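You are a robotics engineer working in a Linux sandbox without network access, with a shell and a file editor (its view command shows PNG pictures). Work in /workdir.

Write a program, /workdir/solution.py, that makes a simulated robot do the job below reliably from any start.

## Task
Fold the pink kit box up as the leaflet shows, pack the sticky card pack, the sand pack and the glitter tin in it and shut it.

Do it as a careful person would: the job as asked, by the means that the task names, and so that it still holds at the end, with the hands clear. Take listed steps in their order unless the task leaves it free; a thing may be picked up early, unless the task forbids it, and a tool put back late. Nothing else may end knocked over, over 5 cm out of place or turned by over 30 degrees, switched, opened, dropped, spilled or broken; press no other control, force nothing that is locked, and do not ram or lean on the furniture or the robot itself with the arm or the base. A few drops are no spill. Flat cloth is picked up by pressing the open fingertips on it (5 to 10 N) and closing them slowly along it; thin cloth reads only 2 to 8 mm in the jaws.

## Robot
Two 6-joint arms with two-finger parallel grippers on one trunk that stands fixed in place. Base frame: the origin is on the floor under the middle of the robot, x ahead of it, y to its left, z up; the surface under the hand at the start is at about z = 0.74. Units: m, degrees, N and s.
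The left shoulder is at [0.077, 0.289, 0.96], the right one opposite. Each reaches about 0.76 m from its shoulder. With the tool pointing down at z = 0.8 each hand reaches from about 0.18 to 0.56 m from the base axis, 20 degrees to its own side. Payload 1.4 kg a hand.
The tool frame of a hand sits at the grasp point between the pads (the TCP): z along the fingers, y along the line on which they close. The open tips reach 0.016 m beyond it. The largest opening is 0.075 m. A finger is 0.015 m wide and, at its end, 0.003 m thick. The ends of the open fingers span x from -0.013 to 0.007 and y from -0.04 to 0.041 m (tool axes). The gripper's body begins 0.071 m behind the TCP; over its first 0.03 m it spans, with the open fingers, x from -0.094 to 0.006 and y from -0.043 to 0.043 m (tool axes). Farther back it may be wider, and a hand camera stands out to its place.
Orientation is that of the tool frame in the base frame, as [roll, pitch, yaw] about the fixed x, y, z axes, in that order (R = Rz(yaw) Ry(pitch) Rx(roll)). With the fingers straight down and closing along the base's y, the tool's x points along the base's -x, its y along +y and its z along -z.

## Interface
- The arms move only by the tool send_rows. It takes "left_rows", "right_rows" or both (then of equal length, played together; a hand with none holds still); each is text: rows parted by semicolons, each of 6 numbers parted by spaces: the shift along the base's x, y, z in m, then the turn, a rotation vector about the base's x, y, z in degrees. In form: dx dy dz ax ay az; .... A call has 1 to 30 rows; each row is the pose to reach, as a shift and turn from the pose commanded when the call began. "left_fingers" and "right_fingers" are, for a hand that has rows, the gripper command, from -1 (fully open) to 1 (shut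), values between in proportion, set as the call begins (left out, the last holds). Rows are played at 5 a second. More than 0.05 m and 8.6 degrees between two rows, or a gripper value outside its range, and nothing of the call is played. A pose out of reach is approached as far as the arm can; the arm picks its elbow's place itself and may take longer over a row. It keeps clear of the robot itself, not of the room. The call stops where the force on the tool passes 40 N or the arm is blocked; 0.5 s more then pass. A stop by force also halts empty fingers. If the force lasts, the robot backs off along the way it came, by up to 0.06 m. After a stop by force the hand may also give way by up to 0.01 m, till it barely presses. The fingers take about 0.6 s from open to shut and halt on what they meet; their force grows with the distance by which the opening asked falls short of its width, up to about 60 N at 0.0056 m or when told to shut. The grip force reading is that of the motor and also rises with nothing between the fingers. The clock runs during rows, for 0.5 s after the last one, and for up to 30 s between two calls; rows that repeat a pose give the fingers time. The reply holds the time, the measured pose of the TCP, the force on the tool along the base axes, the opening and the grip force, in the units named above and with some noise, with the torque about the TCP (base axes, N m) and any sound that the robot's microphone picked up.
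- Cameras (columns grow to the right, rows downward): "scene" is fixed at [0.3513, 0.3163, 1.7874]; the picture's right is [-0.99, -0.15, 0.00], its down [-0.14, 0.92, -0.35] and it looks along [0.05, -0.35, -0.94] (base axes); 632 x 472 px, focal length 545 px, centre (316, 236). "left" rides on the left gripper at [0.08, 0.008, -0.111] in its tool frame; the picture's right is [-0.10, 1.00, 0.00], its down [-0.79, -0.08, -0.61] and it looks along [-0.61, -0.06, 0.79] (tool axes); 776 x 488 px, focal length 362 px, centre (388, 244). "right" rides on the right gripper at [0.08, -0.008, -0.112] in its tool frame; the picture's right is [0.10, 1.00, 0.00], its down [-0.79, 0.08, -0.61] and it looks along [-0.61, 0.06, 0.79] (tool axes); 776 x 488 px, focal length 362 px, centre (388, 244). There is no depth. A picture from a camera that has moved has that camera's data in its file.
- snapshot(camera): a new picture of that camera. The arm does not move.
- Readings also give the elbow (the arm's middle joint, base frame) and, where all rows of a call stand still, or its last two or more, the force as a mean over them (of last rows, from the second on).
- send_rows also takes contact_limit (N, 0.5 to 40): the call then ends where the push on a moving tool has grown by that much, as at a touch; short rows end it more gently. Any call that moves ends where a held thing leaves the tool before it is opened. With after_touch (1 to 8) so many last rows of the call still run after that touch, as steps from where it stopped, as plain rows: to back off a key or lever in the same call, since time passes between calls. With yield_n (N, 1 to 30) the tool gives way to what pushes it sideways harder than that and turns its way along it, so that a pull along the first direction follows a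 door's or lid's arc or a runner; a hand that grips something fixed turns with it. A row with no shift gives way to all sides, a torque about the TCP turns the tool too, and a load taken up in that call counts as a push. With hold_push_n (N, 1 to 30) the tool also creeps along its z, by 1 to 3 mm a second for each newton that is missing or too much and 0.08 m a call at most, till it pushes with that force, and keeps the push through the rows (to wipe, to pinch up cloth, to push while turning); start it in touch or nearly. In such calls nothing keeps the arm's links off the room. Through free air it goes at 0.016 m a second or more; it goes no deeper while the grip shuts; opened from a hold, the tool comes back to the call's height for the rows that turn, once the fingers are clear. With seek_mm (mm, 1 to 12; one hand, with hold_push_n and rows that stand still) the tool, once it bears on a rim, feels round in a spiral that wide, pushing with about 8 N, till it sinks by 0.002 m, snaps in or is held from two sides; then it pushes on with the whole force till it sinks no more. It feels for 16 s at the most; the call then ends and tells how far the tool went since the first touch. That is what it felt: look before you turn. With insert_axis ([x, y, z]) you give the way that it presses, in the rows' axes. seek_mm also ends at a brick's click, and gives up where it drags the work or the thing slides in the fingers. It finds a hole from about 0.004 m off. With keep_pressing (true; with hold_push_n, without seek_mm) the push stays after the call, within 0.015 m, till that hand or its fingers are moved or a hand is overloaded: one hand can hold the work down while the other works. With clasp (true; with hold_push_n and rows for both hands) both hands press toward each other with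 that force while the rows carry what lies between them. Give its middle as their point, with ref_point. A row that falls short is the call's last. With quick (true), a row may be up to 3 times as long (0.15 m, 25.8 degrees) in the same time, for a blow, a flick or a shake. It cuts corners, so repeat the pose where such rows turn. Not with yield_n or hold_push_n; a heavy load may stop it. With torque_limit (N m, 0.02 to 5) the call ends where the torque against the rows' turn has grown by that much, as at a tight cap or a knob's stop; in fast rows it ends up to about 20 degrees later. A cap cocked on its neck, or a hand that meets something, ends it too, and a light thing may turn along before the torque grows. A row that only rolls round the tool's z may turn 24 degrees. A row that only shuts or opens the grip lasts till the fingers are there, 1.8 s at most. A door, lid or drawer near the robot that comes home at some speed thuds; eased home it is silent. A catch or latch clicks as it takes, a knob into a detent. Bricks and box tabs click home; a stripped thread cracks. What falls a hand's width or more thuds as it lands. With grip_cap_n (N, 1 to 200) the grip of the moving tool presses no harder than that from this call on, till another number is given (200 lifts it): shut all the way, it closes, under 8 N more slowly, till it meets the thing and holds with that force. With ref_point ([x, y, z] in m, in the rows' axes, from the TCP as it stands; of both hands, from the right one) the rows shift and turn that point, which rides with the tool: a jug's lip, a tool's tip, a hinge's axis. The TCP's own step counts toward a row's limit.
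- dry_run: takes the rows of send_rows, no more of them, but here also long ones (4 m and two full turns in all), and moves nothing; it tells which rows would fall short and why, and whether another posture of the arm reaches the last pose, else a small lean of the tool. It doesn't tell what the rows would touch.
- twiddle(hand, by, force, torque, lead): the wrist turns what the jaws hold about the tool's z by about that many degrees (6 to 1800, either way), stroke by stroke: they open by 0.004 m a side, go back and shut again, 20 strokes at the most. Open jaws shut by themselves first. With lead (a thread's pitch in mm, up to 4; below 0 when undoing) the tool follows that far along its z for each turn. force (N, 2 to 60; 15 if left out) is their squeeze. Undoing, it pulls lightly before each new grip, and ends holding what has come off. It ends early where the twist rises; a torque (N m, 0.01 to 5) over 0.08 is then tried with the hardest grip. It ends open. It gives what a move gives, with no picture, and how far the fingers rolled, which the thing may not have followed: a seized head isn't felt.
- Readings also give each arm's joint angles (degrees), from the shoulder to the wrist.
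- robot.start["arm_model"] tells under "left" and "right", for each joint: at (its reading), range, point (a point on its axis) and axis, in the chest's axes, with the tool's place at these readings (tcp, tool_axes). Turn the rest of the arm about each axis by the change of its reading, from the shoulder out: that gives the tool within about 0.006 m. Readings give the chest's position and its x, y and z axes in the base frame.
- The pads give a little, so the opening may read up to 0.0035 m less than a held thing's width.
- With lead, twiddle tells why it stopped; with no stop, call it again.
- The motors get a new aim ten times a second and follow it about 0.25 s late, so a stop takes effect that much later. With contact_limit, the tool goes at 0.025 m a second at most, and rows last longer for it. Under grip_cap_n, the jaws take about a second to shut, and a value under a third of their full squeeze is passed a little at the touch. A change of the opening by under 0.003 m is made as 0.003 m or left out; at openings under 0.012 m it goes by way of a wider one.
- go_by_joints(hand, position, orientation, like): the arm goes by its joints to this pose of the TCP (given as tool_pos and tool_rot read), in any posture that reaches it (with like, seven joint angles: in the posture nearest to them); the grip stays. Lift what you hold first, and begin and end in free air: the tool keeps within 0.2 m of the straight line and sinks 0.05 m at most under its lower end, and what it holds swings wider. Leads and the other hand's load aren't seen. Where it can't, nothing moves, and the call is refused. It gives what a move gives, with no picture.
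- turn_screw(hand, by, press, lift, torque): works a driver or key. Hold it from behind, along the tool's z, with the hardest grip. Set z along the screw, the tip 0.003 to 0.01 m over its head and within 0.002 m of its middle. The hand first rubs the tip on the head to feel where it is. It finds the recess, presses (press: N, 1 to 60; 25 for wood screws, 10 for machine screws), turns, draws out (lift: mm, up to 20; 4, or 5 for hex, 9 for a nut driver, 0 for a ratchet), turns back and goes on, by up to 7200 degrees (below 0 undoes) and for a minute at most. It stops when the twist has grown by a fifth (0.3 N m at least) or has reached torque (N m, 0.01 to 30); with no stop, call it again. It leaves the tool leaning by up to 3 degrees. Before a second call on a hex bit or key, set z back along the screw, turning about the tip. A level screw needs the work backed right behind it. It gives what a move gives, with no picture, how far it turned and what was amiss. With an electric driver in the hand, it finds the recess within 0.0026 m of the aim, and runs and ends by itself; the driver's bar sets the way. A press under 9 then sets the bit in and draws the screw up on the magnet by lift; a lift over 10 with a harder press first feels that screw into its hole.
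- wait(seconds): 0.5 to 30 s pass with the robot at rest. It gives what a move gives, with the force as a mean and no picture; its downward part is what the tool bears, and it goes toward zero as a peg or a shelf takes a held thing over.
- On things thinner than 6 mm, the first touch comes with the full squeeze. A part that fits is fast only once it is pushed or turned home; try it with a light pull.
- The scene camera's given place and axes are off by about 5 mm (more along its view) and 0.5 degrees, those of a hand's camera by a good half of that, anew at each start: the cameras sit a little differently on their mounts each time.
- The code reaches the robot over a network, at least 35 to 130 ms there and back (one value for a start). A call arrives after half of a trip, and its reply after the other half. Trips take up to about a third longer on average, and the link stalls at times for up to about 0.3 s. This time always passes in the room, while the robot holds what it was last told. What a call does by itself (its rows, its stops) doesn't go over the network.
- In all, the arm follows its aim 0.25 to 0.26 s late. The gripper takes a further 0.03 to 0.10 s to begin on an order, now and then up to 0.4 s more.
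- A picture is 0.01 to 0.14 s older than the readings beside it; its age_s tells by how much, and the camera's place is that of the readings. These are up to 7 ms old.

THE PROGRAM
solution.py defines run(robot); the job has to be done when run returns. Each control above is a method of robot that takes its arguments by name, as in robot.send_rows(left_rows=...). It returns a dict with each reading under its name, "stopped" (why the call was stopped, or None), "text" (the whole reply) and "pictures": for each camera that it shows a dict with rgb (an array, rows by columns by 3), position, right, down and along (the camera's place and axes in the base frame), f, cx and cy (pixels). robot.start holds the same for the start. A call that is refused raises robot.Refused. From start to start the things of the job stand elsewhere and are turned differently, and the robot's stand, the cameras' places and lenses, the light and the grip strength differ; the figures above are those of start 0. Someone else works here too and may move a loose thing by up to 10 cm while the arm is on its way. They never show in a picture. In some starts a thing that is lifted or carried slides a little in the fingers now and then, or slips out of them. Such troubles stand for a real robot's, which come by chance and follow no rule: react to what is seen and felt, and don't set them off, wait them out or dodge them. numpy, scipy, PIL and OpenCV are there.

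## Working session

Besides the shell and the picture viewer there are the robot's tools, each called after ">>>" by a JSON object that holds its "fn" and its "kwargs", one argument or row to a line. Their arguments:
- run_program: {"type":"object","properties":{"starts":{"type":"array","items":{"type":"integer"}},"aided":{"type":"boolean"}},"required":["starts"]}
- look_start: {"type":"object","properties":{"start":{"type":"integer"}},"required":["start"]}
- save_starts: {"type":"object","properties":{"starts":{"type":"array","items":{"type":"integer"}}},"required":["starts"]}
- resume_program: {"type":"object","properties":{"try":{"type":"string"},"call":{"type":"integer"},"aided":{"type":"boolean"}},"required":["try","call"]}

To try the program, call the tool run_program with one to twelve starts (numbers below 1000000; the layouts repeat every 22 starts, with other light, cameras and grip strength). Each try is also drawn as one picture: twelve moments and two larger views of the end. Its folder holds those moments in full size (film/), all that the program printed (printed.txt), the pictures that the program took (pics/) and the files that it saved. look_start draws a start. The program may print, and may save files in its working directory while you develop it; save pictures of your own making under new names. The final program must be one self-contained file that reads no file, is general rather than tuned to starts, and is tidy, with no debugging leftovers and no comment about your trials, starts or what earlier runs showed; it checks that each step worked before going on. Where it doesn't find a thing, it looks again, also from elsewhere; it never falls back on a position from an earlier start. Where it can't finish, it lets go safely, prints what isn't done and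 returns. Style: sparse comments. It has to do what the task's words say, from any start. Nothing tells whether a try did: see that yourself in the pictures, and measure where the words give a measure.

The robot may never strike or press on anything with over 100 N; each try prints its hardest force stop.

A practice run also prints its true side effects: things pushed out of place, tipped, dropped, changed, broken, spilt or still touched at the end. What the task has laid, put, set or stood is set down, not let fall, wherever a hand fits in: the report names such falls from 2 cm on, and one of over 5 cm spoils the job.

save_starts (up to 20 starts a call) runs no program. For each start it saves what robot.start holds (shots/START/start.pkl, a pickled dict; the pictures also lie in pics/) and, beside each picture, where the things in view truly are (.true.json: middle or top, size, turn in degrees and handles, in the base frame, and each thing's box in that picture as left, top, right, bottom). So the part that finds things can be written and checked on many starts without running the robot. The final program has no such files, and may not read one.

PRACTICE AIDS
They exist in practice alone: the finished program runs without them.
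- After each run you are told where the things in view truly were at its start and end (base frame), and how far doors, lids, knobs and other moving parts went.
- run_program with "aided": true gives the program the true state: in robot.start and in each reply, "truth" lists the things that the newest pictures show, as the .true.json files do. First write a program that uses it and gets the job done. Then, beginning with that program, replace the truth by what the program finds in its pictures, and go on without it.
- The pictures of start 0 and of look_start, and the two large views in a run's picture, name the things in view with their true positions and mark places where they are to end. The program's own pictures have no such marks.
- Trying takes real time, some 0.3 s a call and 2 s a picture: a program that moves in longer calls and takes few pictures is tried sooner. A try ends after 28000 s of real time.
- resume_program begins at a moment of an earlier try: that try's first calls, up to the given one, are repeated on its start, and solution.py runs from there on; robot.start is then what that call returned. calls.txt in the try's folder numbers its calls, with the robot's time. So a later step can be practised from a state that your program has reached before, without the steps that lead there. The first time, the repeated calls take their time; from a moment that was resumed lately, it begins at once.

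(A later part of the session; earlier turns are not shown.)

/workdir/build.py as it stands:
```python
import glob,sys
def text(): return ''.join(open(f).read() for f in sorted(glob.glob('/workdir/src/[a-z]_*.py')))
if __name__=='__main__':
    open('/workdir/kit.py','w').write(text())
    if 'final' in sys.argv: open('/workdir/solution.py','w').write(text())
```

```bash
cd /workdir; cat src/f_bench.py src/d_poses.py
```

```text
# The part of the table that the box may sweep, and the places for the work on it.
ZONE = np.array([[.15, -.36], [.61, .29]])
MIDDLE = (.415, -.015, 180)
WING_PLACE = {-1: (.48, -.01, 148), 1: (.49, .06, 172)}


def zoned(box, corners):
    """The box shifted by the least into the zone."""
    points = (box.centre + corners @ box.R.T)[:, :2]
    shift = (ZONE[0] - points.min(0)).clip(min=0) + (ZONE[1] - points.max(0)).clip(max=0)
    return Box(box.centre + np.r_[shift, 0], box.R, box.angles)


class Bench:
    """The arms at the table: their ways through free air, their looks and their touches."""

    def __init__(self, robot):
        self.link = Link(robot)
        self.arms = self.left, self.right = self.link.arms
        self.sight = Sight(self.link, self.arms)
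        self.box, self.otherwise, self.fast, self.pressed = None, [], set(), False
        self.items, self.seen, self.packed, self.regrips = {}, set(), set(), Counter()
        self.missed, self.blocking = [], []
        self.random = np.random.default_rng(0)

    def other(self, arm):
        return self.left if arm is self.right else self.right

    def resting(self, arm):
        axes = frame([.13, -.4 * SIDE[arm.hand], -.9], np.array([-.3, SIDE[arm.hand], 0]))
        return Aim([.33, .3 * SIDE[arm.hand], .95], axes, point=ZERO)

    def aside(self, arm):
        return Aim([.25, .52 * SIDE[arm.hand], .97], DOWN, point=ZERO)

    def way(self, arm, aim, gap):
        """Joint angles that lead to the aim clear of everything."""
        beside, ends = self.other(arm).body(), [arm.wanted, arm.solve(aim)]

        def clearances(q):
            points = arm.body(q, gap)
            box = np.min(self.box.distance(points) - RADII) if self.box else 1
            return points, np.array([room(points, self.link.far) + .01, np.min(points[:, 2] - RADII) - TABLE - .015,
                                     apart(points, beside) - .015, box])
        tight = [clearances(q) for q in ends]

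        @cache
        def clear(a, b):
            number = int(abs(nodes[b] - nodes[a]).max() / 2) + 2
            for t in self.random.permutation(number + 1) / number:
                points, gaps = clearances(nodes[a] + (nodes[b] - nodes[a]) * t)
                need = np.min([least - .002 + .12 * norm(points - at)[:FINGERS].min() for at, least in tight], 0)
                if np.any(gaps < need.clip(max=.014)):
                    return False
            return True
        vias = [self.resting(arm), self.aside(arm)]
        for end in (arm.aim, aim):
            vias += [end.lifted(40), end.lifted(90), end.back(45), end.back(45).lifted(60)]
            vias += [Aim(np.r_[end.p[:2] * part + arm_base(arm.hand)[:2] * (1 - part), z],
                         leaning(arm.hand, end.p, 25, 0, 0)) for part, z in product((.75, 1), (.9, 1))]
        nodes = ends + [q for q in map(arm.joints_for, vias) if within_limits(q)]
        others = range(2, len(nodes))
        routes = [(0, *middle, 1) for number in range(4) for middle in permutations(others, number)]
        lengths = cdist(nodes, nodes) + 15
        for route in sorted(routes, key=lambda route: lengths[route[:-1], route[1:]].sum()):
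            if all(map(clear, route, route[1:])):
                return [nodes[k] for k in route[1:]]
        raise Failed('the %s hand has no free way' % arm.hand)

    def go(self, arm, aim, grip=None):
        arm.follow(self.way(arm, aim, max(arm.gap(), grip or 0)), aim, grip, grip_cap_n=200)

    def rest(self, *arms):
        for arm in arms:
            if norm(arm.aim.tcp() - self.resting(arm).p) > .03:
                self.go(arm, self.resting(arm))
            if arm.adrift:
                self.link.anchor(arm)
                arm.forget()

    def expect(self, angles, *otherwise):
        """Notes how creases should stand now, and how else they may."""
        self.otherwise += [*otherwise, {crease: self.box.angles[crease] for crease in angles}]
        self.box = self.box.bent(angles)

    def look(self, *arms, moved=4):
        """Finds the box again in these hands' pictures, of which the first counts most; None is the scene camera."""
        views = [self.sight.view(arm) for arm in arms]
        box = self.sight.find(self.box, views, self.otherwise, self.fast, moved)
        if box is None and None not in arms:
            box = self.sight.find(self.box, views + [self.sight.view()], self.otherwise, self.fast, 10)
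        if box is None:
            raise Failed('the box isn\'t seen')
        self.box = box

    def inspect(self):
        try:
            self.rest(*self.arms)
            self.look(None, *self.arms, moved=8)
        except Failed:
            self.let_go()
            for arm in self.arms:
                self.go(arm, self.aside(arm))
            self.look(None, moved=10)
        self.otherwise.clear()

    def reach(self, arm, pose, grip=None):
        """Goes to a pose near the box and looks from there; follows the box if it has been moved."""
        helping = [self.other(arm)] * self.near_box(self.other(arm))
        for _ in range(3):
            self.go(arm, pose(), grip)
            self.look(arm, *helping)
            if norm(pose().p - arm.aim.p) < .02:
                return
        raise Failed('the box doesn\'t stay in its place')

    def land(self, arm, aim):
        """Lowers the fingers till they bear on what lies about at the aim; gives the aim at that height."""
        arm.move(aim.lifted(6))
        arm.settle()
        arm.move(aim.lifted(-3.5), step=.003)
        for _ in range(5):
            height = arm.where()[2]
            if height - arm.aim.p[2] > .0016:
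                return aim.lifted((height - aim.p[2]) * 1000 + .3)
            arm.move(arm.aim.lifted(-2))
        raise Failed('there is nothing under the fingers')

    def pinch(self, arm, least=1, most=5):
        arm.grip(0)
        if not least < arm.gap() < most:
            raise Failed('the %s hand missed its grip' % arm.hand)

    def release(self, arm, gap=26, back=55):
        arm.move(arm.aim.moved())
        arm.grip(gap, grip_cap_n=200)
        arm.move(arm.aim.back(back))

    def near_box(self, arm):
        return bool(self.box and np.min(self.box.distance(arm.body()) - RADII) < .02)

    def let_go(self):
        """Takes both hands off whatever they touch."""
        for arm in self.arms:
            with suppress(Failed):
                arm.forget()
                if self.near_box(arm) or arm.aim.p[2] < TABLE + .06:
                    arm.move(arm.aim)
                    arm.grip(min(75, arm.gap() + 22), grip_cap_n=200)
                    arm.move(max([arm.aim.back(50), arm.aim.back(30).lifted(35), arm.aim.lifted(50)],
                                 key=lambda aim: arm.ease([aim]) > -3))
        for arm in self.arms:
            with suppress(Failed):
                self.rest(arm)

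    def find_blank(self):
        middle = Box.lying(.42, -.03, 0)
        for arm in (None, *self.arms):
            if arm:
                self.go(arm, self.resting(arm))
            view = self.sight.view(arm)
            box = search_box(view, middle, .24, range(0, 360, 5))
            box = fit_box(box, [view], np.r_[8, 8, FIXED[2:5], 4, FIXED[6:]], [np.repeat([5, 1.5 if arm else .3], 3)])[0]
            if share(box, [view]) > .5:
                self.box = box.level()
                self.sight.place_blank(self.box)
                self.sight.learn(view)
                return view
        raise Failed('the blank isn\'t seen')

    def viewpoints(self, arm, number):
        """Poses that show the blank, with joint angles as unlike as can be."""
        options, beside = [], self.other(arm).body()
        for x, y, distance, tilt, azimuth, roll in self.random.uniform(
                [-50, -80, .2, 0, -100, -100], [50, 170, .36, 55, 100, 100], (500, 6)):
            target = self.box.at((x, y, 0))
            aim = watching(arm.hand, target, distance, leaning(arm.hand, target, tilt, azimuth, roll))
            q, points = arm.posed(aim, 75)
            if (arm.ease([aim], 75, beside) > 8 and np.min(points[:, 2] - RADII) > TABLE + .055
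                    and points[len(HAND) - 1, 2] > TABLE + .62 * distance):
                options.append((q, aim))
        chosen = [max(options, key=lambda option: option[1].p[2] - .2 * option[1].R[2, 2])]
        while len(chosen) < number:
            chosen.append(max(options, key=lambda option: min(norm((option[0] - q) * [2, 2, 2, 1, 1, .6]) for q, _ in chosen)))
        return [aim for _, aim in chosen]

    def survey(self):
        for arm in self.arms:
            self.go(arm, self.aside(arm), 75)
        for arm in self.arms:
            self.sight.view(arm)
        self.find_blank()
        for arm in self.arms:
            views, learned = [], 0
            for aim in self.viewpoints(arm, 11):
                with suppress(Failed):
                    self.go(arm, aim)
                    arm.settle()
                    views.append(self.sight.view(arm))
                    if self.sight.learn(views[-1]):
                        learned += 1
                        if not self.sight.knows_scene():
                            self.sight.learn(self.sight.view())
                    else:
                        self.go(arm, self.aside(arm))
                        self.find_blank()
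                if learned == 7:
                    break
            if learned < 4:
                raise Failed('the %s hand\'s camera doesn\'t show the blank' % arm.hand)
            self.sight.learn_mount(arm, views)
            self.box = self.sight.blank(self.sight.state)
            self.go(arm, self.aside(arm))


def astride(box, panel, angle, camera, lean, along=0, out=22, force=ZERO):
    """The fingers on both faces of a panel; the camera is on that side along its crease, and leans to it."""
    _, crease, way, _ = PANELS[panel]
    line = abs(np.cross(UP, way))
    axes = frame(-way * cos(lean) - line * camera * sin(lean), line * camera)
    return box.bent({panel: angle}).aim(crease + way * out + line * along, axes, panel, force)


def over_side(s, camera, lean, tilt):
    """Tool axes that point down and, by the tilt, inwards over a side of the blank."""
    return frame(-(s * X * sin(tilt) + UP * cos(tilt)) * cos(lean) - Y * camera * sin(lean), Y * camera)


def on_edge(box, s, camera, lean, point, tilt=8, force=ZERO):
    """The outer finger's lowest corner at a point."""
    axes = over_side(s, camera, lean, tilt)
    return box.aim(point, axes, force=force, tip=pad(axes[0, 1] * s, 75) + X * lean / 6000)


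def swung(s, angle, radius):
    """A point of the blank when that side is lifted about the other side's crease."""
    return np.array([s * (radius * cos(angle) - 76.5), 0, radius * sin(angle)])


def levered(box, s, angle):
    """The blank while that side is lifted; the lid rides up on its lower wing."""
    return box.tipped(NAME[-s] + 'side', angle).bent({'back wall': angle / 3.6})


def lever_poses(box, s, camera, lean):
    side = NAME[s] + 'side'
    return [on_edge(box, s, camera, lean, swung(s, 0, 205)), on_edge(box, s, camera, lean, swung(s, 26, 197), 4, -8 * s * X),
            on_edge(box, s, camera, lean, swung(s, 1, 218), 40),
            astride(box.tipped(NAME[-s] + 'side', 33), side, 12, camera, lean), astride(box, side, 88, camera, lean)]


def leaning(hand, at, tilt, azimuth, roll):
    """Tool axes that lean from the vertical, with the azimuth and the roll reckoned from the way the arm points."""
    outwards = atan2(*(at - arm_base(hand))[1::-1])
    way = rot_z(outwards + azimuth) @ X
    return frame(way * sin(tilt) - UP * cos(tilt), rot_z(outwards + roll) @ -X)


def watching(hand, target, distance, axes):
    """The pose that shows the target in the part of the hand's picture that the fingers leave free."""
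    at, camera = camera_mount(hand, ERROR_MEAN)
    return Aim(target - axes @ (camera @ unit([0, -.3, 1]) * distance + at), axes, point=ZERO)


def from_front(tilt):
    return frame([0, sin(tilt), -cos(tilt)], X)


def from_behind(tilt, skew=0):
    return rot_z(-skew) @ frame([0, -sin(tilt), -cos(tilt)], X)


def on_ear(box, s, end, angle, off=5):
    """The shut fingers against the outer face of an ear."""
    ear = NAME[s] + END[end] + 'ear'
    at = box.bent({ear: angle}).at((s * 97.5, end * np.interp(angle, [60, 140], [106, 98]), -off), ear)
    return Aim(at, box.R @ frame([0, -end * sin(42), -cos(42)], end * Y))


def behind(box, angles, panel, y, axes, push, ahead=3):
    """The shut fingers against the outer face of a panel, with the box bent to these angles."""
    bent = box.bent(angles)
    return Aim(bent.at((0, y, -1.2), panel), box.R @ axes, bent.place(panel)[1][:, 2] * push,
               pad(axes[2, 1], 2 * ahead))


def behind_front(box, angle):
    return behind(box, {'front wall': angle, 'wall top': 0, 'inner wall': 0}, 'front wall', -147, from_front(57),
                  min(4, angle / 6))


def behind_lid(box, wall, lid, reach, push=2):
    tilt = np.interp(wall + lid, [100, 165], [55, 25])
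    return behind(box, {'back wall': wall, 'lid': lid}, 'lid', 114 + reach, from_behind(tilt, tilt * 25 / 55), push,
                  np.interp(wall + lid, [110, 150], [3, -1]))


def rolling(box, angle):
    """One finger rolls the inner wall over by this angle; the other comes to back the front wall. Also the gap."""
    top = min(.6 * angle, 88)
    bent = box.bent({'front wall': 90, 'wall top': top, 'inner wall': angle - top})
    at = box.local(bent.at((0, -148, -1.2), 'inner wall'))
    span = at[1] + 70.2 + np.interp(angle, [75, 110], [9, 0])
    tilt = np.clip(atan2(at[2] - 21, span), 0, 57)
    gap = span / cos(tilt)
    inner = 300 / (34 if angle < 130 else 27)
    outer = max(0, (300 - inner * (27 + 7 * cos(angle - top) + 45 * cos(angle))) / 21)
    axes = from_front(tilt)
    return box.aim(at, axes, force=[0, inner * cos(angle) + .7 * outer * (angle > 100), -inner * sin(angle)],
                   tip=pad(axes[1, 1] + axes[2, 1], gap + np.interp(angle, [20, 60], [6, 0]))), gap


def backing_front(box, off):
    """The lower finger of the open hand behind the front wall, and the upper one over the inner wall."""
    return box.aim((0, -70.2 - off, 25 - off / 5), from_front(45), tip=pad(-from_front(45)[2, 1], 62))


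def on_wing(box, s, angle):
    return astride(box, NAME[s] + 'lid wing', angle, 1, 68, 26, 24)


def on_flap(box, opened, angle):
    """The fingers on the flap, with the lid drawn back by this part of the way."""
    back = {crease: box.angles[crease] + (goal - box.angles[crease]) * opened for crease, goal in (('back wall', 20), ('lid', 2))}
    return astride(box.bent(back), 'lid flap', angle, 1, 30, 0, 19)


def finger_end(y):
    return np.array([1, y, 16]) / 1000


def on_rim(box, up=0, y=-65, force=ZERO):
    return box.aim((0, y, 47 + up), from_front(45), force=force, tip=finger_end(-5))


def spanning(box, wall, lid, push=0):
    """The upper finger of the open hand pushes the lid, so that the lower one comes to lie behind the back wall."""
    angle = wall + lid
    at = box.bent({'back wall': wall, 'lid': lid}).at((0, 114 + np.interp(angle, [130, 155], [62, 61]), -1.2), 'lid')
    return box.aim(box.local(at), from_behind(min(187 - angle, 56), np.interp(angle, [100, 140], [20, 0])),
                   force=push * np.array([0, -sin(angle), cos(angle) - .25]), tip=finger_end(34.5))


def backing(box, y=64.2, force=ZERO):
    return box.aim((0, y, 34), from_behind(45), force=force, tip=finger_end(-33))


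def tucking(box, wall, angle, beyond, off=0, push=0):
    """The lower finger stands beyond the flap's crease by so much, while the upper one lies on the lid."""
    tilt = max(33, 281 - 1.6 * angle)
    aim = box.bent({'back wall': wall, 'lid': angle - wall}).aim(
        (0, 242 + beyond, 21.7 - off), frame([0, -sin(tilt), cos(tilt)], X), 'lid', tip=finger_end(21))
    return aim.moved(force=push * unit(box.at((0, 70, 40)) - aim.p) - 2 * UP * (push > 0))


def on_lid(box, up, finger=0):
    return box.aim((0, -40, 46.2 + up), from_front(0), tip=finger_end(-finger))


class Grip(namedtuple('Grip', 'arm s camera lean along', defaults=[0])):
    """A way for a hand to hold the box: by a side, or by the front wall where s is 0."""

    def pose(self, box, angle=88):
        if self.s:
            return astride(box, NAME[self.s] + 'side', angle, self.camera, self.lean, self.along, 23)
        return box.aim((self.along, -65.5, 24), frame([-self.camera * sin(self.lean), 0, -cos(self.lean)], X * self.camera))

    def approach(self, box):
        """The poses above the panel, before it and astride it."""
        aim = self.pose(box, np.clip(box.angles[NAME[self.s] + 'side'], 36, 88) if self.s else 88)
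        return [aim.back(35).lifted(25), aim.back(35), aim]

    def scoop(self, box):
        """The same for a side that lies nearly flat, with the lower finger along the table."""
        axes = self.pose(box, 36).R
        low = Aim(box.at((self.s * 103.5, self.along, 3)), axes, point=pad(-axes[2, 1], 26))
        before = low.moved(box.R[:, 0] * self.s * .028)
        return [before.lifted(60), before.lifted(4), low]
```

```bash
cd /workdir; cat src/h_pack.py; cat runs/110_start123/printed.txt; ls runs/110_start123; cat mock.py
```

```text
# Where the items wait, well clear of the table's edges, and their places in the box: x and y in mm, and their turn.
WAITING = list(product((.375, .43, .485, .54, .595), (.385, -.455)))
SLOTS = {CARDS: (-28, -16, 0), SAND: (41, 6, 90), TIN: (-26, 38, 0)}
SPARE_PLACES = [(.46, .11, 195), (.37, .11, 165), (.49, -.09, 180)]


def holding(place, spin, lean, tilt=0):
    """The fingers round an item that lies at x, y, its yaw and its floor."""
    x, y, yaw, floor = place
    return Aim([x, y, floor + .0045 + .003 * abs(sin(lean)) + .028 * abs(sin(tilt))],
               rot_z(yaw + spin) @ rot_x(tilt) @ rot_y(lean) @ frame(-UP, X))


def opening(name, place):
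    """How far the fingers open round an item: less inside the box."""
    return ITEMS[name][0][1] + (9 if place[3] > TABLE else 18)


def item_balls(name, place):
    """Balls of the item's height that fill it."""
    length, width, height = ITEMS[name][0]
    reach = np.subtract([length, width], height) / (2.8 if name == TIN else 2)
    points = np.array(list(product(np.linspace(-1, 1, 6) * reach[0], np.linspace(-1, 1, 4) * reach[1], [height / 2])))
    return points @ rot_z(place[2]).T / 1000 + [*place[:2], place[3]]


class Job(Folder):
    """Moves the items, and takes the steps in their order."""

    def spot(self, name, view, centre, reach):
        """Notes an item's place if the view shows it plainly."""
        found = search_item(view, name, centre, reach)
        if found:
            inside = np.all(abs(self.box.local(np.r_[found[:2], TABLE])[:2]) < (76, 69))
            self.items[name] = (*found, TABLE + inside * CARD / 1000)
            self.seen.add(name)
            self.link.far = max(FAR, *[place[0] + .06 for place in self.items.values()])
        return bool(found)

    def peer(self, at):
        """A hand's picture of a place on the table."""
        arm, target, options = self.nearest(at), np.r_[at[:2], TABLE], []
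        self.rest(self.other(arm))
        for distance, tilt, azimuth, roll in product((.24, .3), (0, 15, 30), (0, -60, 60, 180), (0, -50, 50, -100, 100)):
            aim = watching(arm.hand, target, distance, leaning(arm.hand, target, tilt, azimuth, roll))
            ease = arm.ease([aim], 75, self.other(arm).body(), 0)
            if ease > 0:
                room_left = np.min(self.box.distance(arm.posed(aim, 75)[1]) - RADII)
                options.append((min(ease, 12, 400 * room_left) - tilt / 8 - 30 * distance - abs(roll) / 40, aim))
        if not options:
            raise Failed('no hand can look there')
        self.go(arm, best(options)[1], 75)
        arm.settle()
        return self.sight.view(arm)

    def nearest(self, at):
        return self.left if at[1] > -.05 else self.right

    def guesses(self, name):
        """Where to look for an item: at its last place, where the scene camera glimpses it, and all over the table."""
        last = self.items.get(name)
        if last:
            yield last
        for pose in (self.resting, self.aside):
            for arm in self.arms:
                self.go(arm, pose(arm))
            if at := search_item(self.sight.view(), name, (.44, 0), (.26, .56), hidden=.7):
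                yield at
        yield from sorted(product((.3, .43, .56), np.arange(-.5, .45, .15)),
                          key=lambda at: norm(np.subtract(at, (last or (.4, .2))[:2])))

    def locate(self, name):
        """Looks for an item, and ends with a close look straight at it; tells whether it was found."""
        self.seen.discard(name)
        for at in self.guesses(name):
            with suppress(Failed):
                for _ in range(3):
                    view, aimed = self.peer(at), np.array(at[:2])
                    at = search_item(view, name, aimed, .16, hidden=.7)
                    if at is None:
                        break
                    if norm(at[:2] - aimed) < .06 and self.spot(name, view, at, .02):
                        return True
        print('The %s isn\'t seen.' % name)
        return False

    def clearance(self, name, points, radii):
        """How far these balls keep from the box and the other items."""
        gaps = [np.min(cdist(points, item_balls(other, place)) - radii[:, None]) - .009
                for other, place in self.items.items() if other != name]
        return min(gaps + [np.min(self.box.distance(points) - radii) if self.angle('left side') > 30 else 1])

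    def lowest(self, name, arm, grasp, place):
        """The least height at which the held item has room at a place, and all the way up from there."""
        points = arm.posed(holding([*place[:3], TABLE + .03], *grasp), ITEMS[name][0][1])[1]
        if points is None:
            return np.inf
        points, lift = np.vstack([points, item_balls(name, [*place[:3], TABLE + .03])]), .2
        while lift > 0 and (gap := self.clearance(name, points + UP * lift, np.r_[RADII, [.009] * 24]) - .02) > .003:
            lift -= gap
        return TABLE + .03 + max(lift, 0)

    def item_route(self, name, arm, grasp, start, goal):
        """Places that carry the item to its goal as low as it can go, or None."""
        t = np.linspace(0, 1, int(norm(goal[:2] - start[:2]) / .025 + abs(goal[2] - start[2]) / 20) + 3)
        for pace in (1, .4, 2.5):
            places = start[:3] + (goal - start)[:3] * np.c_[t, t, t ** pace]
            least = np.array([self.lowest(name, arm, grasp, place) for place in places])
            least = np.max([np.r_[least[1:], 0], least, np.r_[0, least[:-1]]], 0)
            route = np.c_[places, np.minimum(np.maximum.accumulate(least), np.maximum.accumulate(least[::-1])[::-1])]
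            if least.max() < np.inf and arm.ease([holding(place, *grasp) for place in route], ITEMS[name][0][1], least=0) > 0:
                return route
        return None

    def cramped(self, name, arm, aim, gap):
        """By how many mm the open hand lacks ample room at an item."""
        return max(0, 4 - 1000 * self.clearance(name, arm.posed(aim, gap - 2)[1], RADII))

    def transfer_plan(self, name, goals):
        """The best hand, grasp and route that take the item to one of the goals."""
        place, options = self.items[name], []
        for arm, spin, lean, tilt in product(
                self.arms, range(0, 360, 30 if name == TIN else 180), (0, 12, 24, 36, 48, -12), (0, 10, -10)):
            pick = holding(place, spin, lean, tilt)
            ease = min(arm.ease([pick, pick.lifted(35)], opening(name, place), least=0), 12)
            if ease <= 0 or (lack := self.cramped(name, arm, pick, opening(name, place))) > 5 and place[3] > TABLE:
                continue
            for worth, (x, y, yaw, floor) in goals:
                for change in np.arange(-270, 271, 30) if yaw is None else (yaw - place[2]) % 180 + np.array([-360, -180, 0, 180]):
                    goal = np.array([x, y, place[2] + change, floor])
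                    put = holding(goal, spin, lean)
                    value = worth - lack - abs(lean) / 8 - abs(tilt) / 2 - abs(change) / 50
                    if abs(change) <= 270 and (end := arm.ease([put, put.lifted(60)], opening(name, goal), least=0)) > 0:
                        value += min(ease, end) - self.cramped(name, arm, put, opening(name, goal))
                        options.append((value, arm, (spin, lean), tilt, goal))
        for _, arm, grasp, tilt, goal in ranked(options)[:30]:
            route = self.item_route(name, arm, grasp, np.array(place), goal)
            if route is not None:
                return arm, grasp, tilt, goal, route
        return None

    def pick_up(self, name, arm, grasp, tilt, above):
        """Grips the item after a last look at it; gives its place."""
        width, place = ITEMS[name][0][1], np.array(self.items[name])
        self.rest(self.other(arm))
        self.go(arm, holding(above, *grasp, tilt).lifted(15), min(75, width + 24))
        arm.settle()
        shown = self.spot(name, self.sight.view(arm), place[:2], .12)
        self.seen.discard(name)
        if shown:
            now = np.array(self.items[name])
            now[2] = place[2] + (name != TIN) * wrap(2 * (now[2] - place[2])) / 2
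            if norm((now - place)[:2]) > .02 or abs(now[2] - place[2]) > 12:
                raise Failed('the %s has been moved' % name)
            place = now
        elif place[3] == TABLE:
            raise Failed('the %s has gone from its place' % name)
        pick = holding(place, *grasp, tilt)
        arm.grip(opening(name, place))
        arm.move(pick.lifted(26))
        arm.settle()
        arm.move(pick, step=.012)
        arm.grip(0, grip_cap_n=14)
        self.pinch(arm, width - 6, width + 5)
        return place

    def follow_box(self, name, arm, grasp, goal):
        """Looks at the box before an item goes in, and takes the item after it; gives the goal as it now is."""
        for _ in range(3):
            before, last = self.box, goal
            arm.settle()
            with suppress(Failed):
                self.look(arm, None, moved=8)
            goal = np.r_[self.box.at(before.local(np.r_[last[:2], TABLE]))[:2],
                         last[2] + wrap(self.box.yaw() - before.yaw()), last[3]]
            if offset(goal, last) < .4:
                return goal
            route = self.item_route(name, arm, grasp, last, goal)
            if route is None or arm.ease([holding(goal, *grasp)]) <= 0:
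                break
            arm.move(*[holding(each, *grasp) for each in route], step=.03, holding=True)
        raise Failed('the box doesn\'t stay in its place')

    def transfer(self, name, arm, grasp, tilt, goal, route):
        """Takes an item to its goal, or back to where it lay if it doesn't get there."""
        place = self.pick_up(name, arm, grasp, tilt, route[0])
        pick = holding(place, *grasp, tilt)
        try:
            arm.move(pick.lifted(15), *[holding(each, *grasp) for each in route], step=.03, holding=True)
            if goal[3] > TABLE:
                goal = self.follow_box(name, arm, grasp, goal)
        except Slipped:
            self.items[name] = (*arm.where()[:2], goal[2], goal[3])
            raise
        except Failed:
            back = route[np.argmin(norm(route[:, :2] - arm.where()[:2]))::-1]
            free = self.item_route(name, arm, grasp, back[0], place)
            arm.move(*[holding(each, *grasp) for each in (back if free is None else free)], pick.lifted(15), step=.03)
            arm.move(pick, step=.005)
            raise
        self.items[name], put = tuple(goal), holding(goal, *grasp)
        arm.move(put.lifted(1000 * (arm.aim.p - put.p)[2]))
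        arm.settle()
        arm.move(put.lifted(8), step=.015, holding=True)
        arm.settle()
        arm.move(put.lifted(-1), step=.004)
        arm.grip(ITEMS[name][0][1] + 7, grip_cap_n=200)
        arm.move(put.lifted(60))

    def in_the_way(self):
        return [name for name in ITEMS if name not in self.seen
                or ZONE[0, 1] - .06 < self.items[name][1] < ZONE[1, 1] + .06]

    def parking_plan(self, name):
        here, others = self.items[name][:2], [place[:2] for other, place in self.items.items() if other != name]
        return self.transfer_plan(name, [
            (-10 * norm(np.subtract(at, here)) - 25 * at[0], (*at, None, TABLE)) for at in WAITING
            if at[1] * here[1] > -.02 and all(norm(np.subtract(at, each)) > .1 for each in others)])

    def packing_plan(self, name):
        x, y, yaw = SLOTS[name]
        return self.transfer_plan(name, [
            (0, (*self.box.at((x, y, 0))[:2], None if name == TIN else self.box.yaw() + yaw, TABLE + CARD / 1000))])

    def draw(self, name):
        """Slides an item that no hand can grip towards the middle of a hand's reach, under a fingertip."""
        x, y, yaw, floor = self.items[name]
        arm, top = self.nearest((x, y)), np.array([x, y, floor + ITEMS[name][0][2] / 1000])
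        way = unit([.42 - x, .36 * SIDE[arm.hand] - y, 0])
        ease, axes = self.dragging(arm, [top, top + way * .09], (0, -50, 50, -100, 100))
        if ease < -4:
            raise Failed('no hand can take the %s' % name)
        self.seen.discard(name)
        self.go(arm, Aim(top, axes).lifted(50), 0)
        start = self.land(arm, Aim(top, axes))
        arm.move(start.pressing(6), start.moved(way * .09, 3 * way - 6 * UP), start.moved(way * .09), step=.012)
        arm.move(arm.aim.lifted(50))
        self.items[name] = (*(top + way * .07)[:2], yaw, floor)

    def clear_table(self):
        name = self.in_the_way()[0]
        if not self.locate(name) or name not in self.in_the_way():
            return
        if plan := self.parking_plan(name):
            self.transfer(name, *plan)
        else:
            self.draw(name)

    def unpacked(self):
        return [name for name in SLOTS if name not in self.packed]

    def check_packed(self, name):
        """Sets an item down anew if it lies off its place or in the lid's way, and if the fingers fit round it."""
        corners = self.box.local(footprint(name, *self.items[name][:3]))[:, :2]
        amiss = norm(corners.mean(0) - SLOTS[name][:2]) > 15 or np.any(corners < (-71, -54)) or np.any(corners > (71, 66))
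        if amiss and self.regrips[name] < 3 and (plan := self.packing_plan(name)):
            self.regrips[name] += 1
            self.transfer(name, *plan)
        else:
            self.packed.add(name)

    def uncover(self, name):
        """Takes the box away from an item that it may hide or hem in."""
        at = np.array([[*self.items[name][:2], TABLE]])
        self.seen.discard(name)
        self.bring(max((place for place in SPARE_PLACES if offset(self.box.lie(), place) > 2),
                       key=lambda place: Box.lying(*place).distance(at)[0]))

    def pack(self):
        astray = [name for name in self.unpacked() if name in self.in_the_way()]
        name = (astray or self.unpacked())[0]
        if not astray:
            self.bring(MIDDLE)
        if not self.locate(name):
            self.uncover(name)
        elif self.items[name][3] > TABLE:
            self.check_packed(name)
        elif plan := self.packing_plan(name) or self.parking_plan(name):
            self.transfer(name, *plan)
        elif np.min(Box.lying(*self.box.lie()).distance(item_balls(name, self.items[name]))) < .06:
            self.uncover(name)
        else:
            self.draw(name)

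    def steps(self):
        """Each step: what it does, what is left of it, and how many tries it has."""
        return [
            ('put the items out of the way', self.clear_table, self.in_the_way, 14),
            ('fold the sides', self.fold_sides, self.open_sides, 9),
            ('fold the ears', self.fold_ears, self.open_ears, 9),
            ('roll the front wall in', self.fold_front, lambda: not self.front_locked(), 9),
            ('press its tabs home', self.press_tabs, lambda: not self.tabs_home(), 4),
            ('raise the back wall', self.raise_back, lambda: self.angle('back wall') < 20, 3),
            ('fold the wings', self.fold_wings, self.open_wings, 6),
            ('fold the flap', self.fold_flap, self.flap_open, 3),
            ('pack the items', self.pack, self.unpacked, 14),
            ('shut the lid', self.shut, lambda: not self.tucked(), 6),
            ('press the lid home', self.press_lid, lambda: not self.lid_home(), 5)]

    def attempt(self, step):
        try:
            step()
        except Exception as trouble:
            print('Trouble:', trouble)
            self.let_go()
        self.inspect()

    def work(self, steps):
        """Takes the steps off the list as they get done."""
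        while steps:
            _, step, left, tries = steps[0]
            for _ in range(tries):
                if left():
                    self.attempt(step)
            if left():
                raise Failed('the step doesn\'t succeed')
            steps.pop(0)


def run(robot):
    job = Job(robot)
    steps = job.steps()
    try:
        job.survey()
        job.work(steps)
    except Exception as trouble:
        print('Stopped:', trouble)
        with suppress(robot.Refused):
            job.let_go()
    print('Not done: ' + ', '.join(name for name, *_ in steps) if steps else 'The box is folded, packed and shut.')
Trouble: a pose is out of the right hand's reach
Trouble: a pose is out of the right hand's reach
Trouble: a pose is out of the right hand's reach
Trouble: a pose is out of the right hand's reach
Stopped: the step doesn't succeed
Not done: fold the sides, fold the ears, roll the front wall in, press its tabs home, raise the back wall, fold the wings, fold the flap, pack the items, shut the lid, press the lid home
calls.txt
film
film.png
pics
printed.txt
solution.py
import sys,pickle,time,traceback,json
sys.path.insert(0,'/workdir')
from kit import *
import kit
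np.set_printoptions(precision=2,suppress=True,linewidth=250)
class Rb:
    Refused=KeyError
    def __init__(s,k): s.start=pickle.load(open('/workdir/shots/%d/start.pkl'%(k%22),'rb'))
calls=[0,0];import os;NOISE=int(os.environ.get('NOISE',0))
def play(self,paths,grips=None,holding=False,**o):
    for a,p in paths.items():
        a.command=p[-1]
        if (grips or {}).get(a) is not None: a.g=grips[a]
    calls[0]+=1;calls[1]+=max(map(len,paths.values()))
Link.play=play;Link.wait=lambda s,t:None
Arm.joints=lambda s:getattr(s,'wanted',None) if hasattr(s,'wanted') else np.delete(s.link.last[s.hand+'_joint angles'],2)
Arm.force=lambda s:ZERO;Arm.gap=lambda s:getattr(s,'g',75)
Job.tabs_home=lambda s:s.angle('inner wall')>60;Job.seat_tabs=lambda s:True
Bench.look=lambda s,*a,**k:None;Bench.pinch=lambda s,*a:None
def land(s,arm,aim): arm.move(aim);return aim
Bench.land=land;Sight.view=lambda s,arm=None:type('V',(),{'arm':arm})
def spot(s,name,v,c,r): s.items[name]=s.real[name];s.seen.add(name);s.link.far=max(FAR,*[p[0]+.06 for p in s.items.values()]);return True
Job.spot=spot
CUR=[None];kit.search_item=lambda v,name,c,r,hidden=0:tuple(CUR[0].real[name][:3])
def transfer(s,name,*a,f=Job.transfer): s.notes.append('%s:%s%s'%(name[:2],a[0].hand[0],a[1]));f(s,name,*a);s.real[name]=s.items[name]
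Job.transfer=transfer
def draw(s,name,f=Job.draw): f(s,name);s.real[name]=s.items[name];s.notes.append('draw')
Job.draw=draw
def lever(s,g,*a,f=Job.lever): s.notes.append('lever(%s %d %d %d)'%(g.arm.hand[0],g.s,g.camera,g.lean));x=s.box;w=g.arm.where;g.arm.where=lambda:g.arm.aim.p+x.R[:,0]*g.s*.008*(norm(g.arm.aim.force)<1);f(s,g,*a);del g.arm.where
Job.lever=lever
def carry(s,g,goals,f=Job.carry): f(s,g,goals);s.notes.append('%s%d(%.0f %.0f %.0f)%d'%(g.arm.hand[0],g.s,*s.box.centre[:2]*100,s.box.yaw(),len(goals)-1))
Job.carry=carry
def drag(s,*a,f=Job.drag): f(s,*a);s.notes.append('DRAG(%.0f %.0f %.0f)'%(*s.box.centre[:2]*100,s.box.yaw()))
Job.drag=drag
def attempt(s,step):
    t=time.time()
    try:
        step();s.inspect()
        if NOISE:
            r=s.random;x,y,a=s.box.lie();A=dict(s.box.angles)
            for c in('left side','right side'):
                if 10<A[c]<60 and not getattr(s,'nz',{}).get(c)==A[c]: A[c]+=r.uniform(-3,2);s.nz={**getattr(s,'nz',{}),c:A[c]}
            if step.__name__!='clear_table': s.box=Box.lying(x+r.normal()*.005,y+r.normal()*.005,a+r.normal()*1.5,A)
    except Failed as e:
        s.notes.append('\n  FAIL %s %s'%(e,'>'.join('%s:%d'%(f.name,f.lineno) for f in traceback.extract_tb(e.__traceback__)[1:] if f.filename.endswith('kit.py'))));s.let_go();s.fails+=1
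        if s.fails>2: raise
    if time.time()-t>8: s.notes.append('%s %.0fs'%(step.__name__,time.time()-t))
Job.attempt=attempt
def layout(k):
    T={t['name']:t for t in json.load(open('/workdir/shots/%d/pics/000_scene.true.json'%k))['things']}
    for c in('left','right'): T.update({t['name']:t for t in json.load(open('/workdir/shots/%d/pics/000_%s.true.json'%(k,c)))['things']})
    D={SAND:(.4,.3,0),CARDS:(.4,-.3,0),TIN:(.5,.3,0)}
    return (*T['pink kit box']['centre'][:2],T['pink kit box']['yaw']),{n:(*T[n]['centre'][:2],T[n]['yaw'],TABLE) if n in T else (*D[n],TABLE) for n in ITEMS}
def trial(k,box=None,upto=None):
    j=CUR[0]=Job(Rb(k));b,j.real=layout(k%22);j.box=Box.lying(*(box or b));j.notes=[];j.fails=0;j.random=np.random.default_rng(NOISE+k);t=time.time();calls[:]=0,0
    if upto: st=j.steps();j.steps=lambda:st[upto[0]:upto[1]]
    try:
        for a in j.arms: j.go(a,j.aside(a))
        st2=j.steps();j.work(st2);left=[]
    except Failed as e: left='gave up %s'%e
    print(k,np.array(box or b),left,calls,'%.0fs'%(time.time()-t),*j.notes,flush=True)
if __name__=='__main__':
    for k in eval(sys.argv[1]): trial(k,upto=eval(sys.argv[2]) if len(sys.argv)>2 else None)
```

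```bash
cd /workdir; cat r.sh; cat dev.py; cat o.sh; tail -60 runs/110_start123/calls.txt | cut -c1-150
```

```text
#!/bin/bash
# r.sh run call [stop] [verbose] : write the dev stub
cd /workdir; python3 build.py
if [ "$1" = "-" ]; then R=None; else R="('$1',$2)"; fi
cat > solution.py <<X
import sys
sys.path.insert(0,'/workdir')
import dev
dev.S.verbose=${4:-False}
def run(robot): dev.main(robot,resume=$R,stop='${3:-none}')
X
import sys,pickle,time,traceback,os,importlib
sys.path.insert(0,'/workdir')
import kit
from kit import *
np.set_printoptions(precision=1,suppress=True,linewidth=250)
class S: quiet=False;tries=[];verbose=False;fails=0;most=4;n=0;truth={};shown={};job=None;off=np.zeros(3);out=None;t=0;pics=[];finds=0;stop=None;last=None
def log(*a): print(*a,file=S.out,flush=True)
def short(n): return ''.join(w[0] for w in n.split())
def I(v): return '['+' '.join('%d'%round(x) for x in v)+']'
def caller():
    return '>'.join('%s:%d'%(f.name,f.lineno) if k==0 else f.name for k,f in enumerate([f for f in traceback.extract_stack()[::-1] if f.filename.endswith('kit.py') and f.name not in('play','move','follow','together','heard','attempt','work','run','wait')][:2]))
def changes():
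    s=''
    for n,t in S.truth.items():
        if 'now' in t: v=np.array([t['now']]);tol=2
        elif n=='pink kit box' or n in ITEMS: v=np.r_[np.array(t['centre'])*1000,t['yaw'],t['tilt']];tol=2.5
        else: continue
        if n not in S.shown or abs(wrap(v-S.shown[n])).max()>=tol:
            if n in S.shown or len(v)>1 or abs(v[0])>2: s+=' %s=%s'%(short(n) if n!='pink kit box' else 'BOX','%d'%round(v[0]) if len(v)==1 else I(v))
            S.shown[n]=v
    return s
class Tap:
    def __init__(s,r): s.r=r;s.Refused=r.Refused;s.start=r.start
    def __getattr__(s,name):
        def call(**kw):
            r=getattr(s.r,name)(**kw);S.n+=1
            if r.get('truth'):
                S.fresh={t['name'].replace('pink kit box ',''):t for t in r['truth']};S.truth.update(S.fresh)
            if name=='snapshot': S.pic=r['pictures'][kw['camera']];return r
            S.t=r['time'];S.last=(name,[h for h in SIDE if h+'_rows' in kw],r);return r
        return call
def heard(self,reply,f=Link.heard):
    f(self,reply);name,hands,r=S.last;j=S.job;who=caller();ch=changes();s=''
    for a in j.arms:
        if a.hand in hands and j.box:
            s+=' %s e%s F%s g%.1f'%(a.hand[0].upper(),I(j.box.R.T@(a.where()-a.aim.p)*1000),I(j.box.R.T@a.force()),a.gap())
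            if norm(a.where()-a.aim.p)>.012: s+=' q%s miss%s'%(I(a.joints()),a.joints()-a.wanted)
    if hands and (d:=apart(j.left.body(),j.right.body()))<.004: s+=' APART %.0f'%(d*1000)
    x=(' STOP '+r['stopped'].replace('; the commanded pose is now the measured one','').replace('stopped in ','')[:80] if r.get('stopped') else '')+(' HEARD %s'%r['heard'] if r.get('heard') else '')+''.join(' SHORT '+l for l in r['text'].split('\n') if 'short by' in l)
    big=any(a.hand in hands and j.box and (norm(a.where()-a.aim.p)>.008 and not who.startswith('go:') or norm(a.force()-a.aim.force)>17) for a in j.arms)
    if x and S.quiet: log("#%d"%S.n,who+x)
    if S.quiet: return
    if ch or x or big or S.verbose and not who.startswith(('go:','settle')): log('#%d'%S.n,who+s+ch+x)
Link.heard=heard
def view(self,arm=None,f=Sight.view):
    v=f(self,arm);v.n=S.n;v.robot=np.vstack([a.body() for a in self.arms]);v.meta={k:x for k,x in S.pic.items() if k!='rgb'};return v
Sight.view=view
def pack_view(v): return dict(n=v.n,cam=v.arm.hand if v.arm else 'scene',given=v.given,robot=v.robot,balance=v.balance,meta=v.meta,q=v.q,shake=v.shake)
def err(box):
    t=S.truth.get('pink kit box')
    if not t: return ''
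    return 'err%s %.0f'%(I(box.R.T@(box.centre-t['centre']-S.off)*[1000,1000,0])[:-3]+']',wrap(box.yaw()-t['yaw']))+''.join(' %s%+.0f'%(short(n),box.angles[n]-t['now']) for n,t in S.fresh.items() if n in box.angles and 'now' in t and abs(box.angles[n]-t['now'])>4)
def find(self,guess,views,otherwise,fast,moved,f=Sight.find):
    t0=time.time();pv=[pack_view(v) for v in views];box=f(guess,views,otherwise,fast,moved);changed=set().union(*otherwise)
    pickle.dump(dict(guess=guess,views=pv,otherwise=list(otherwise),fast=set(fast),moved=moved,truth=dict(S.truth),fresh=list(getattr(S,'fresh',[])),off=S.off,box=box),open('find_%d.pkl'%S.n,'wb'))
    if box is None: log('#%d LOOK FAILED'%S.n,caller());return box
    log('#%d look'%S.n,''.join(p['cam'][0] for p in pv),'%.2f'%share(box,views),'moved%s %.1f'%(I(guess.local(box.centre)[:2]),wrap(box.yaw()-guess.yaw())),err(box),*['%s=%.0f'%(short(n),box.angles[n]) for n in changed if not S.truth],'%.1fs'%(time.time()-t0) if time.time()-t0>2 else '',changes());return box
Sight.find=find
def learn(self,v,f=Sight.learn):
    pv=pack_view(v);g=self.camera(v.arm,v.q,self.state);b=self.blank(self.state);ok=f(self,v)
    pickle.dump(dict(guess=b,views=[pv],truth=dict(S.truth)),open('learn_%d.pkl'%S.n,'wb'))
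    log('#%d learn'%S.n,pv['cam'],ok,'%.2f'%share(b,[v]),(v.position-g[0])*1000,turn_of(v.axes@g[1].T),changes());return ok
Sight.learn=learn
def spot(self,name,v,centre,reach,f=Job.spot):
    ok=f(self,name,v,centre,reach);t=S.truth.get(name)
    pickle.dump(dict(name=name,views=[pack_view(v)],centre=centre,reach=reach,box=self.box,truth=dict(S.truth),off=S.off),open('spot_%d.pkl'%S.n,'wb'))
    log('#%d spot'%S.n,short(name),v.arm and v.arm.hand,*([I(np.array(self.items[name])*[1000,1000,1,1000])]+(['err',I((np.array(self.items[name][:2])-t['centre'][:2]-S.off[:2])*1000),'%.0f'%(wrap(2*(self.items[name][2]-t['yaw']))/2)] if t else []) if ok else ['NONE']),changes());return ok
Job.spot=spot
class Halt(Exception): pass
def save(j):
    j.link.wait(.5);r=j.link.robot;j.link.robot=None;j.__dict__.pop("steps",0)
    pickle.dump((j,{k:getattr(S,k) for k in('n','truth','off','shown')}),open('state_%d.pkl'%S.n,'wb'));j.link.robot=r
def attempt(self,step):
    save(self);log('=== #%d %s  t=%.0f real=%.0f'%(S.n,step.__name__,S.t,time.time()-S.t0),I([*self.box.centre[:2]*1000,self.box.yaw()]))
    if step.__name__==S.stop or S.fails>=S.most or S.tries.count(step.__name__)>=dict(fold_front=5,fold_ears=6,fold_sides=9,clear_table=10,pack=14,fold_wings=4,shut=6,press_lid=5).get(step.__name__,2): raise Halt
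    S.tries.append(step.__name__)
    def logged():
        try: step()
        except Exception as e:
            log('!!! FAILED',type(e).__name__*(not isinstance(e,Failed)),e,'>'.join('%s:%d'%(f.name,f.lineno) for f in traceback.extract_tb(e.__traceback__)[1:]));S.fails+=1;raise
    S.attempt(self,logged)
S.attempt=Job.attempt;Job.attempt=attempt
def W(j):
    s=j.steps()
    try: j.work(s)
    except Failed as e: log('STOPPED',e)
    return [x[0] for x in s]
def main(robot,resume=None,stop=None,then=None):
    S.out=open('out.txt','w');S.t0=time.time();S.stop=stop;tap=Tap(robot)
    try:
        if resume:
            import glob
            j,d=pickle.load(open(glob.glob('/workdir/runs/%s*/state_%d.pkl'%resume)[0],'rb'));j.link.robot=tap;S.job=j
            for k,v in d.items(): setattr(S,k,v)
            m=re.search(r'=== #%d (\w+)'%resume[1],open(glob.glob('/workdir/runs/%s*/out.txt'%resume[0])[0]).read())
            if m: Job.steps=lambda s,f=Job.steps:f(s)[[x[1].__name__ for x in f(s)].index(m.group(1)):]
            j.link.last=robot.start;j.sight.__dict__.setdefault('evidence',Counter({None:200}));j.__dict__.setdefault('blocking',[]);j.__dict__.setdefault('pressed',False);j.__dict__.setdefault('fallen',set());j.__dict__.setdefault('packed',set());j.__dict__.setdefault('regrips',Counter());j.__dict__.setdefault("seen",set(j.items));j.missed=j.missed if isinstance(j.missed,list) else [];j.__dict__.setdefault('fast',set());j.link.arms=j.arms;j.link.__dict__.setdefault('far',FAR);[a.__dict__.setdefault('adrift',False) for a in j.arms]
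        else:
            j=S.job=Job(tap);j.survey();t=S.truth.get('pink kit box')
            if t: S.off=(j.box.centre-t['centre'])*[1,1,0];log('gauge',S.off*1000,j.box.yaw()-t['yaw'])
            for a in j.arms: log(a.hand,a.error[:14],a.error[20:])
        log('LEFT',then(j) if then else W(j))
    except Halt: log('halted')
    except Exception: log(traceback.format_exc())
    log('END t=%.0f real=%.0f calls=%d'%(S.t,time.time()-S.t0,S.n),' '.join('%s=%.0f'%(short(n),t['now']) for n,t in S.truth.items() if 'now' in t))
def front(tag=''):
    t=S.truth;a=S.job.left
    log('   ',tag,*['%s=%.1f'%(short(n),t[n]['now']) for n in('front wall','wall top','inner wall','left front ear','right front ear')],'grip %.0f'%S.job.link.last['left_gripper_force'])
#!/bin/bash
# o.sh run-prefix [from-pattern] [width]
R=$(ls -d /workdir/runs/${1}* | tail -1); echo $R; sed -n "/${2:-.}/,\$p" $R/out.txt | cut -c1-${3:-220}; grep -A30 Traceback $R/printed.txt | tail -6
294 452.6 s snapshot
295 453.6 s send_rows
296 455.0 s send_rows
297 458.3 s send_rows
298 458.4 s snapshot
299 458.5 s snapshot
300 458.6 s snapshot
301 465.8 s send_rows
302 465.9 s snapshot
303 467.0 s send_rows
304 468.2 s send_rows
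305 469.0 s send_rows
306 469.9 s send_rows
307 471.4 s send_rows
308 472.4 s send_rows
309 473.9 s send_rows
310 474.7 s send_rows
311 475.5 s send_rows
312 476.4 s send_rows
313 477.1 s send_rows
314 479.0 s send_rows
315 480.0 s send_rows
316 485.5 s send_rows
317 485.6 s snapshot
318 485.8 s snapshot
319 485.9 s snapshot
320 489.6 s send_rows
321 489.8 s snapshot
322 490.7 s send_rows
323 492.1 s send_rows
324 495.4 s send_rows
325 495.5 s snapshot
326 495.6 s snapshot
327 495.7 s snapshot
328 499.5 s send_rows
329 499.6 s snapshot
330 500.5 s send_rows
331 501.9 s send_rows
332 502.9 s send_rows
333 506.1 s send_rows
334 506.2 s snapshot
335 506.3 s snapshot
336 506.4 s snapshot
337 512.8 s send_rows
338 512.9 s snapshot
339 514.1 s send_rows
340 515.3 s send_rows
341 516.1 s send_rows
342 517.5 s send_rows
343 518.5 s send_rows
344 520.1 s send_rows
345 521.0 s send_rows
346 522.0 s send_rows
347 522.8 s send_rows
348 524.7 s send_rows
349 525.7 s send_rows
350 531.4 s send_rows
351 531.5 s snapshot
352 531.6 s snapshot
353 531.7 s snapshot
```

View /workdir/runs/110_start123/film.png

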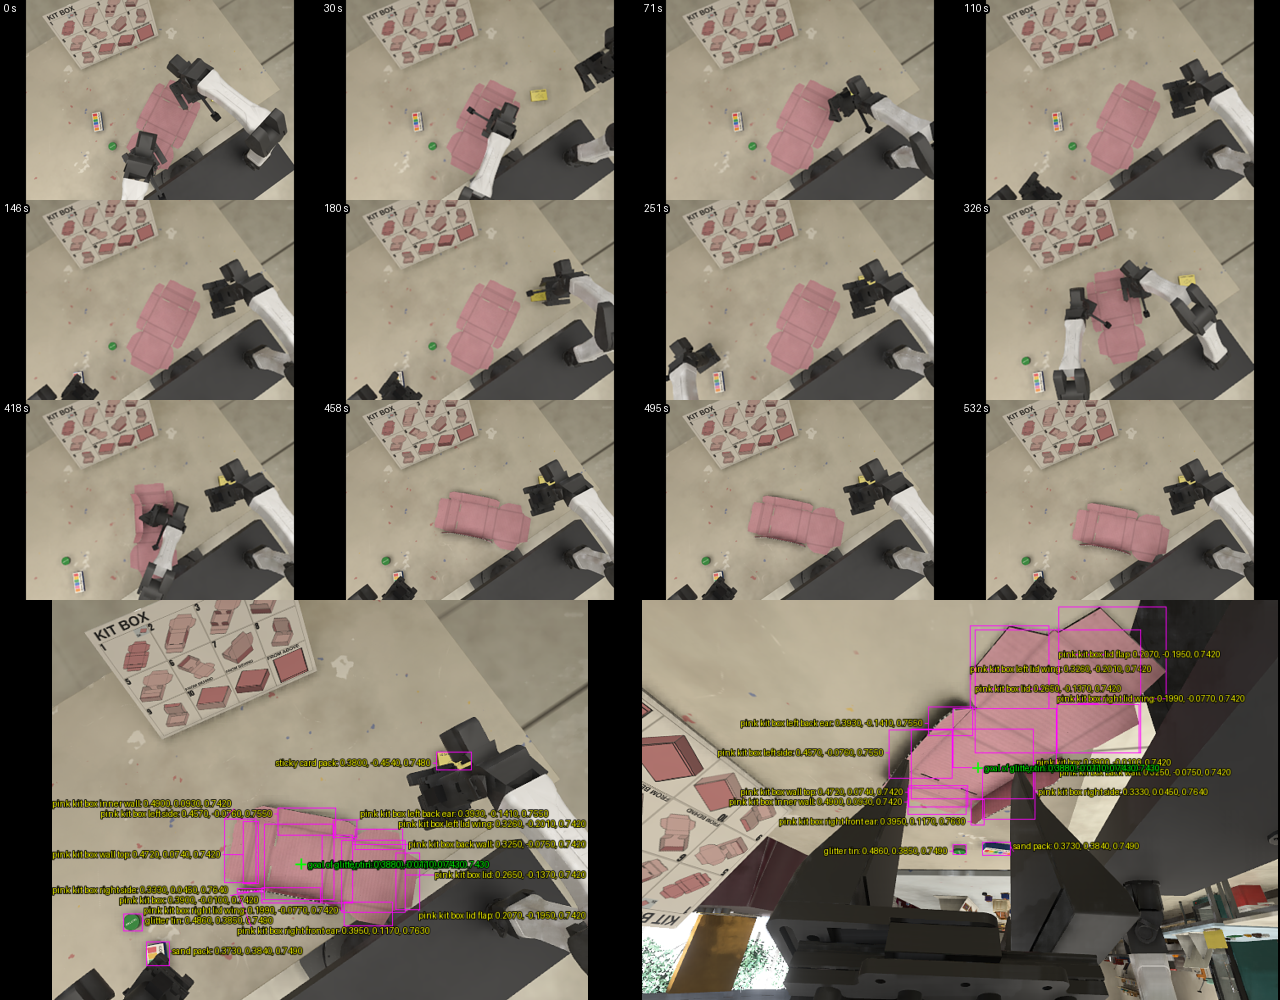

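```bash
cd /workdir; ./r.sh - 0 fold_ears; cat solution.py
```

```text
import sys
sys.path.insert(0,'/workdir')
import dev
dev.S.verbose=False
def run(robot): dev.main(robot,resume=None,stop='fold_ears')
```

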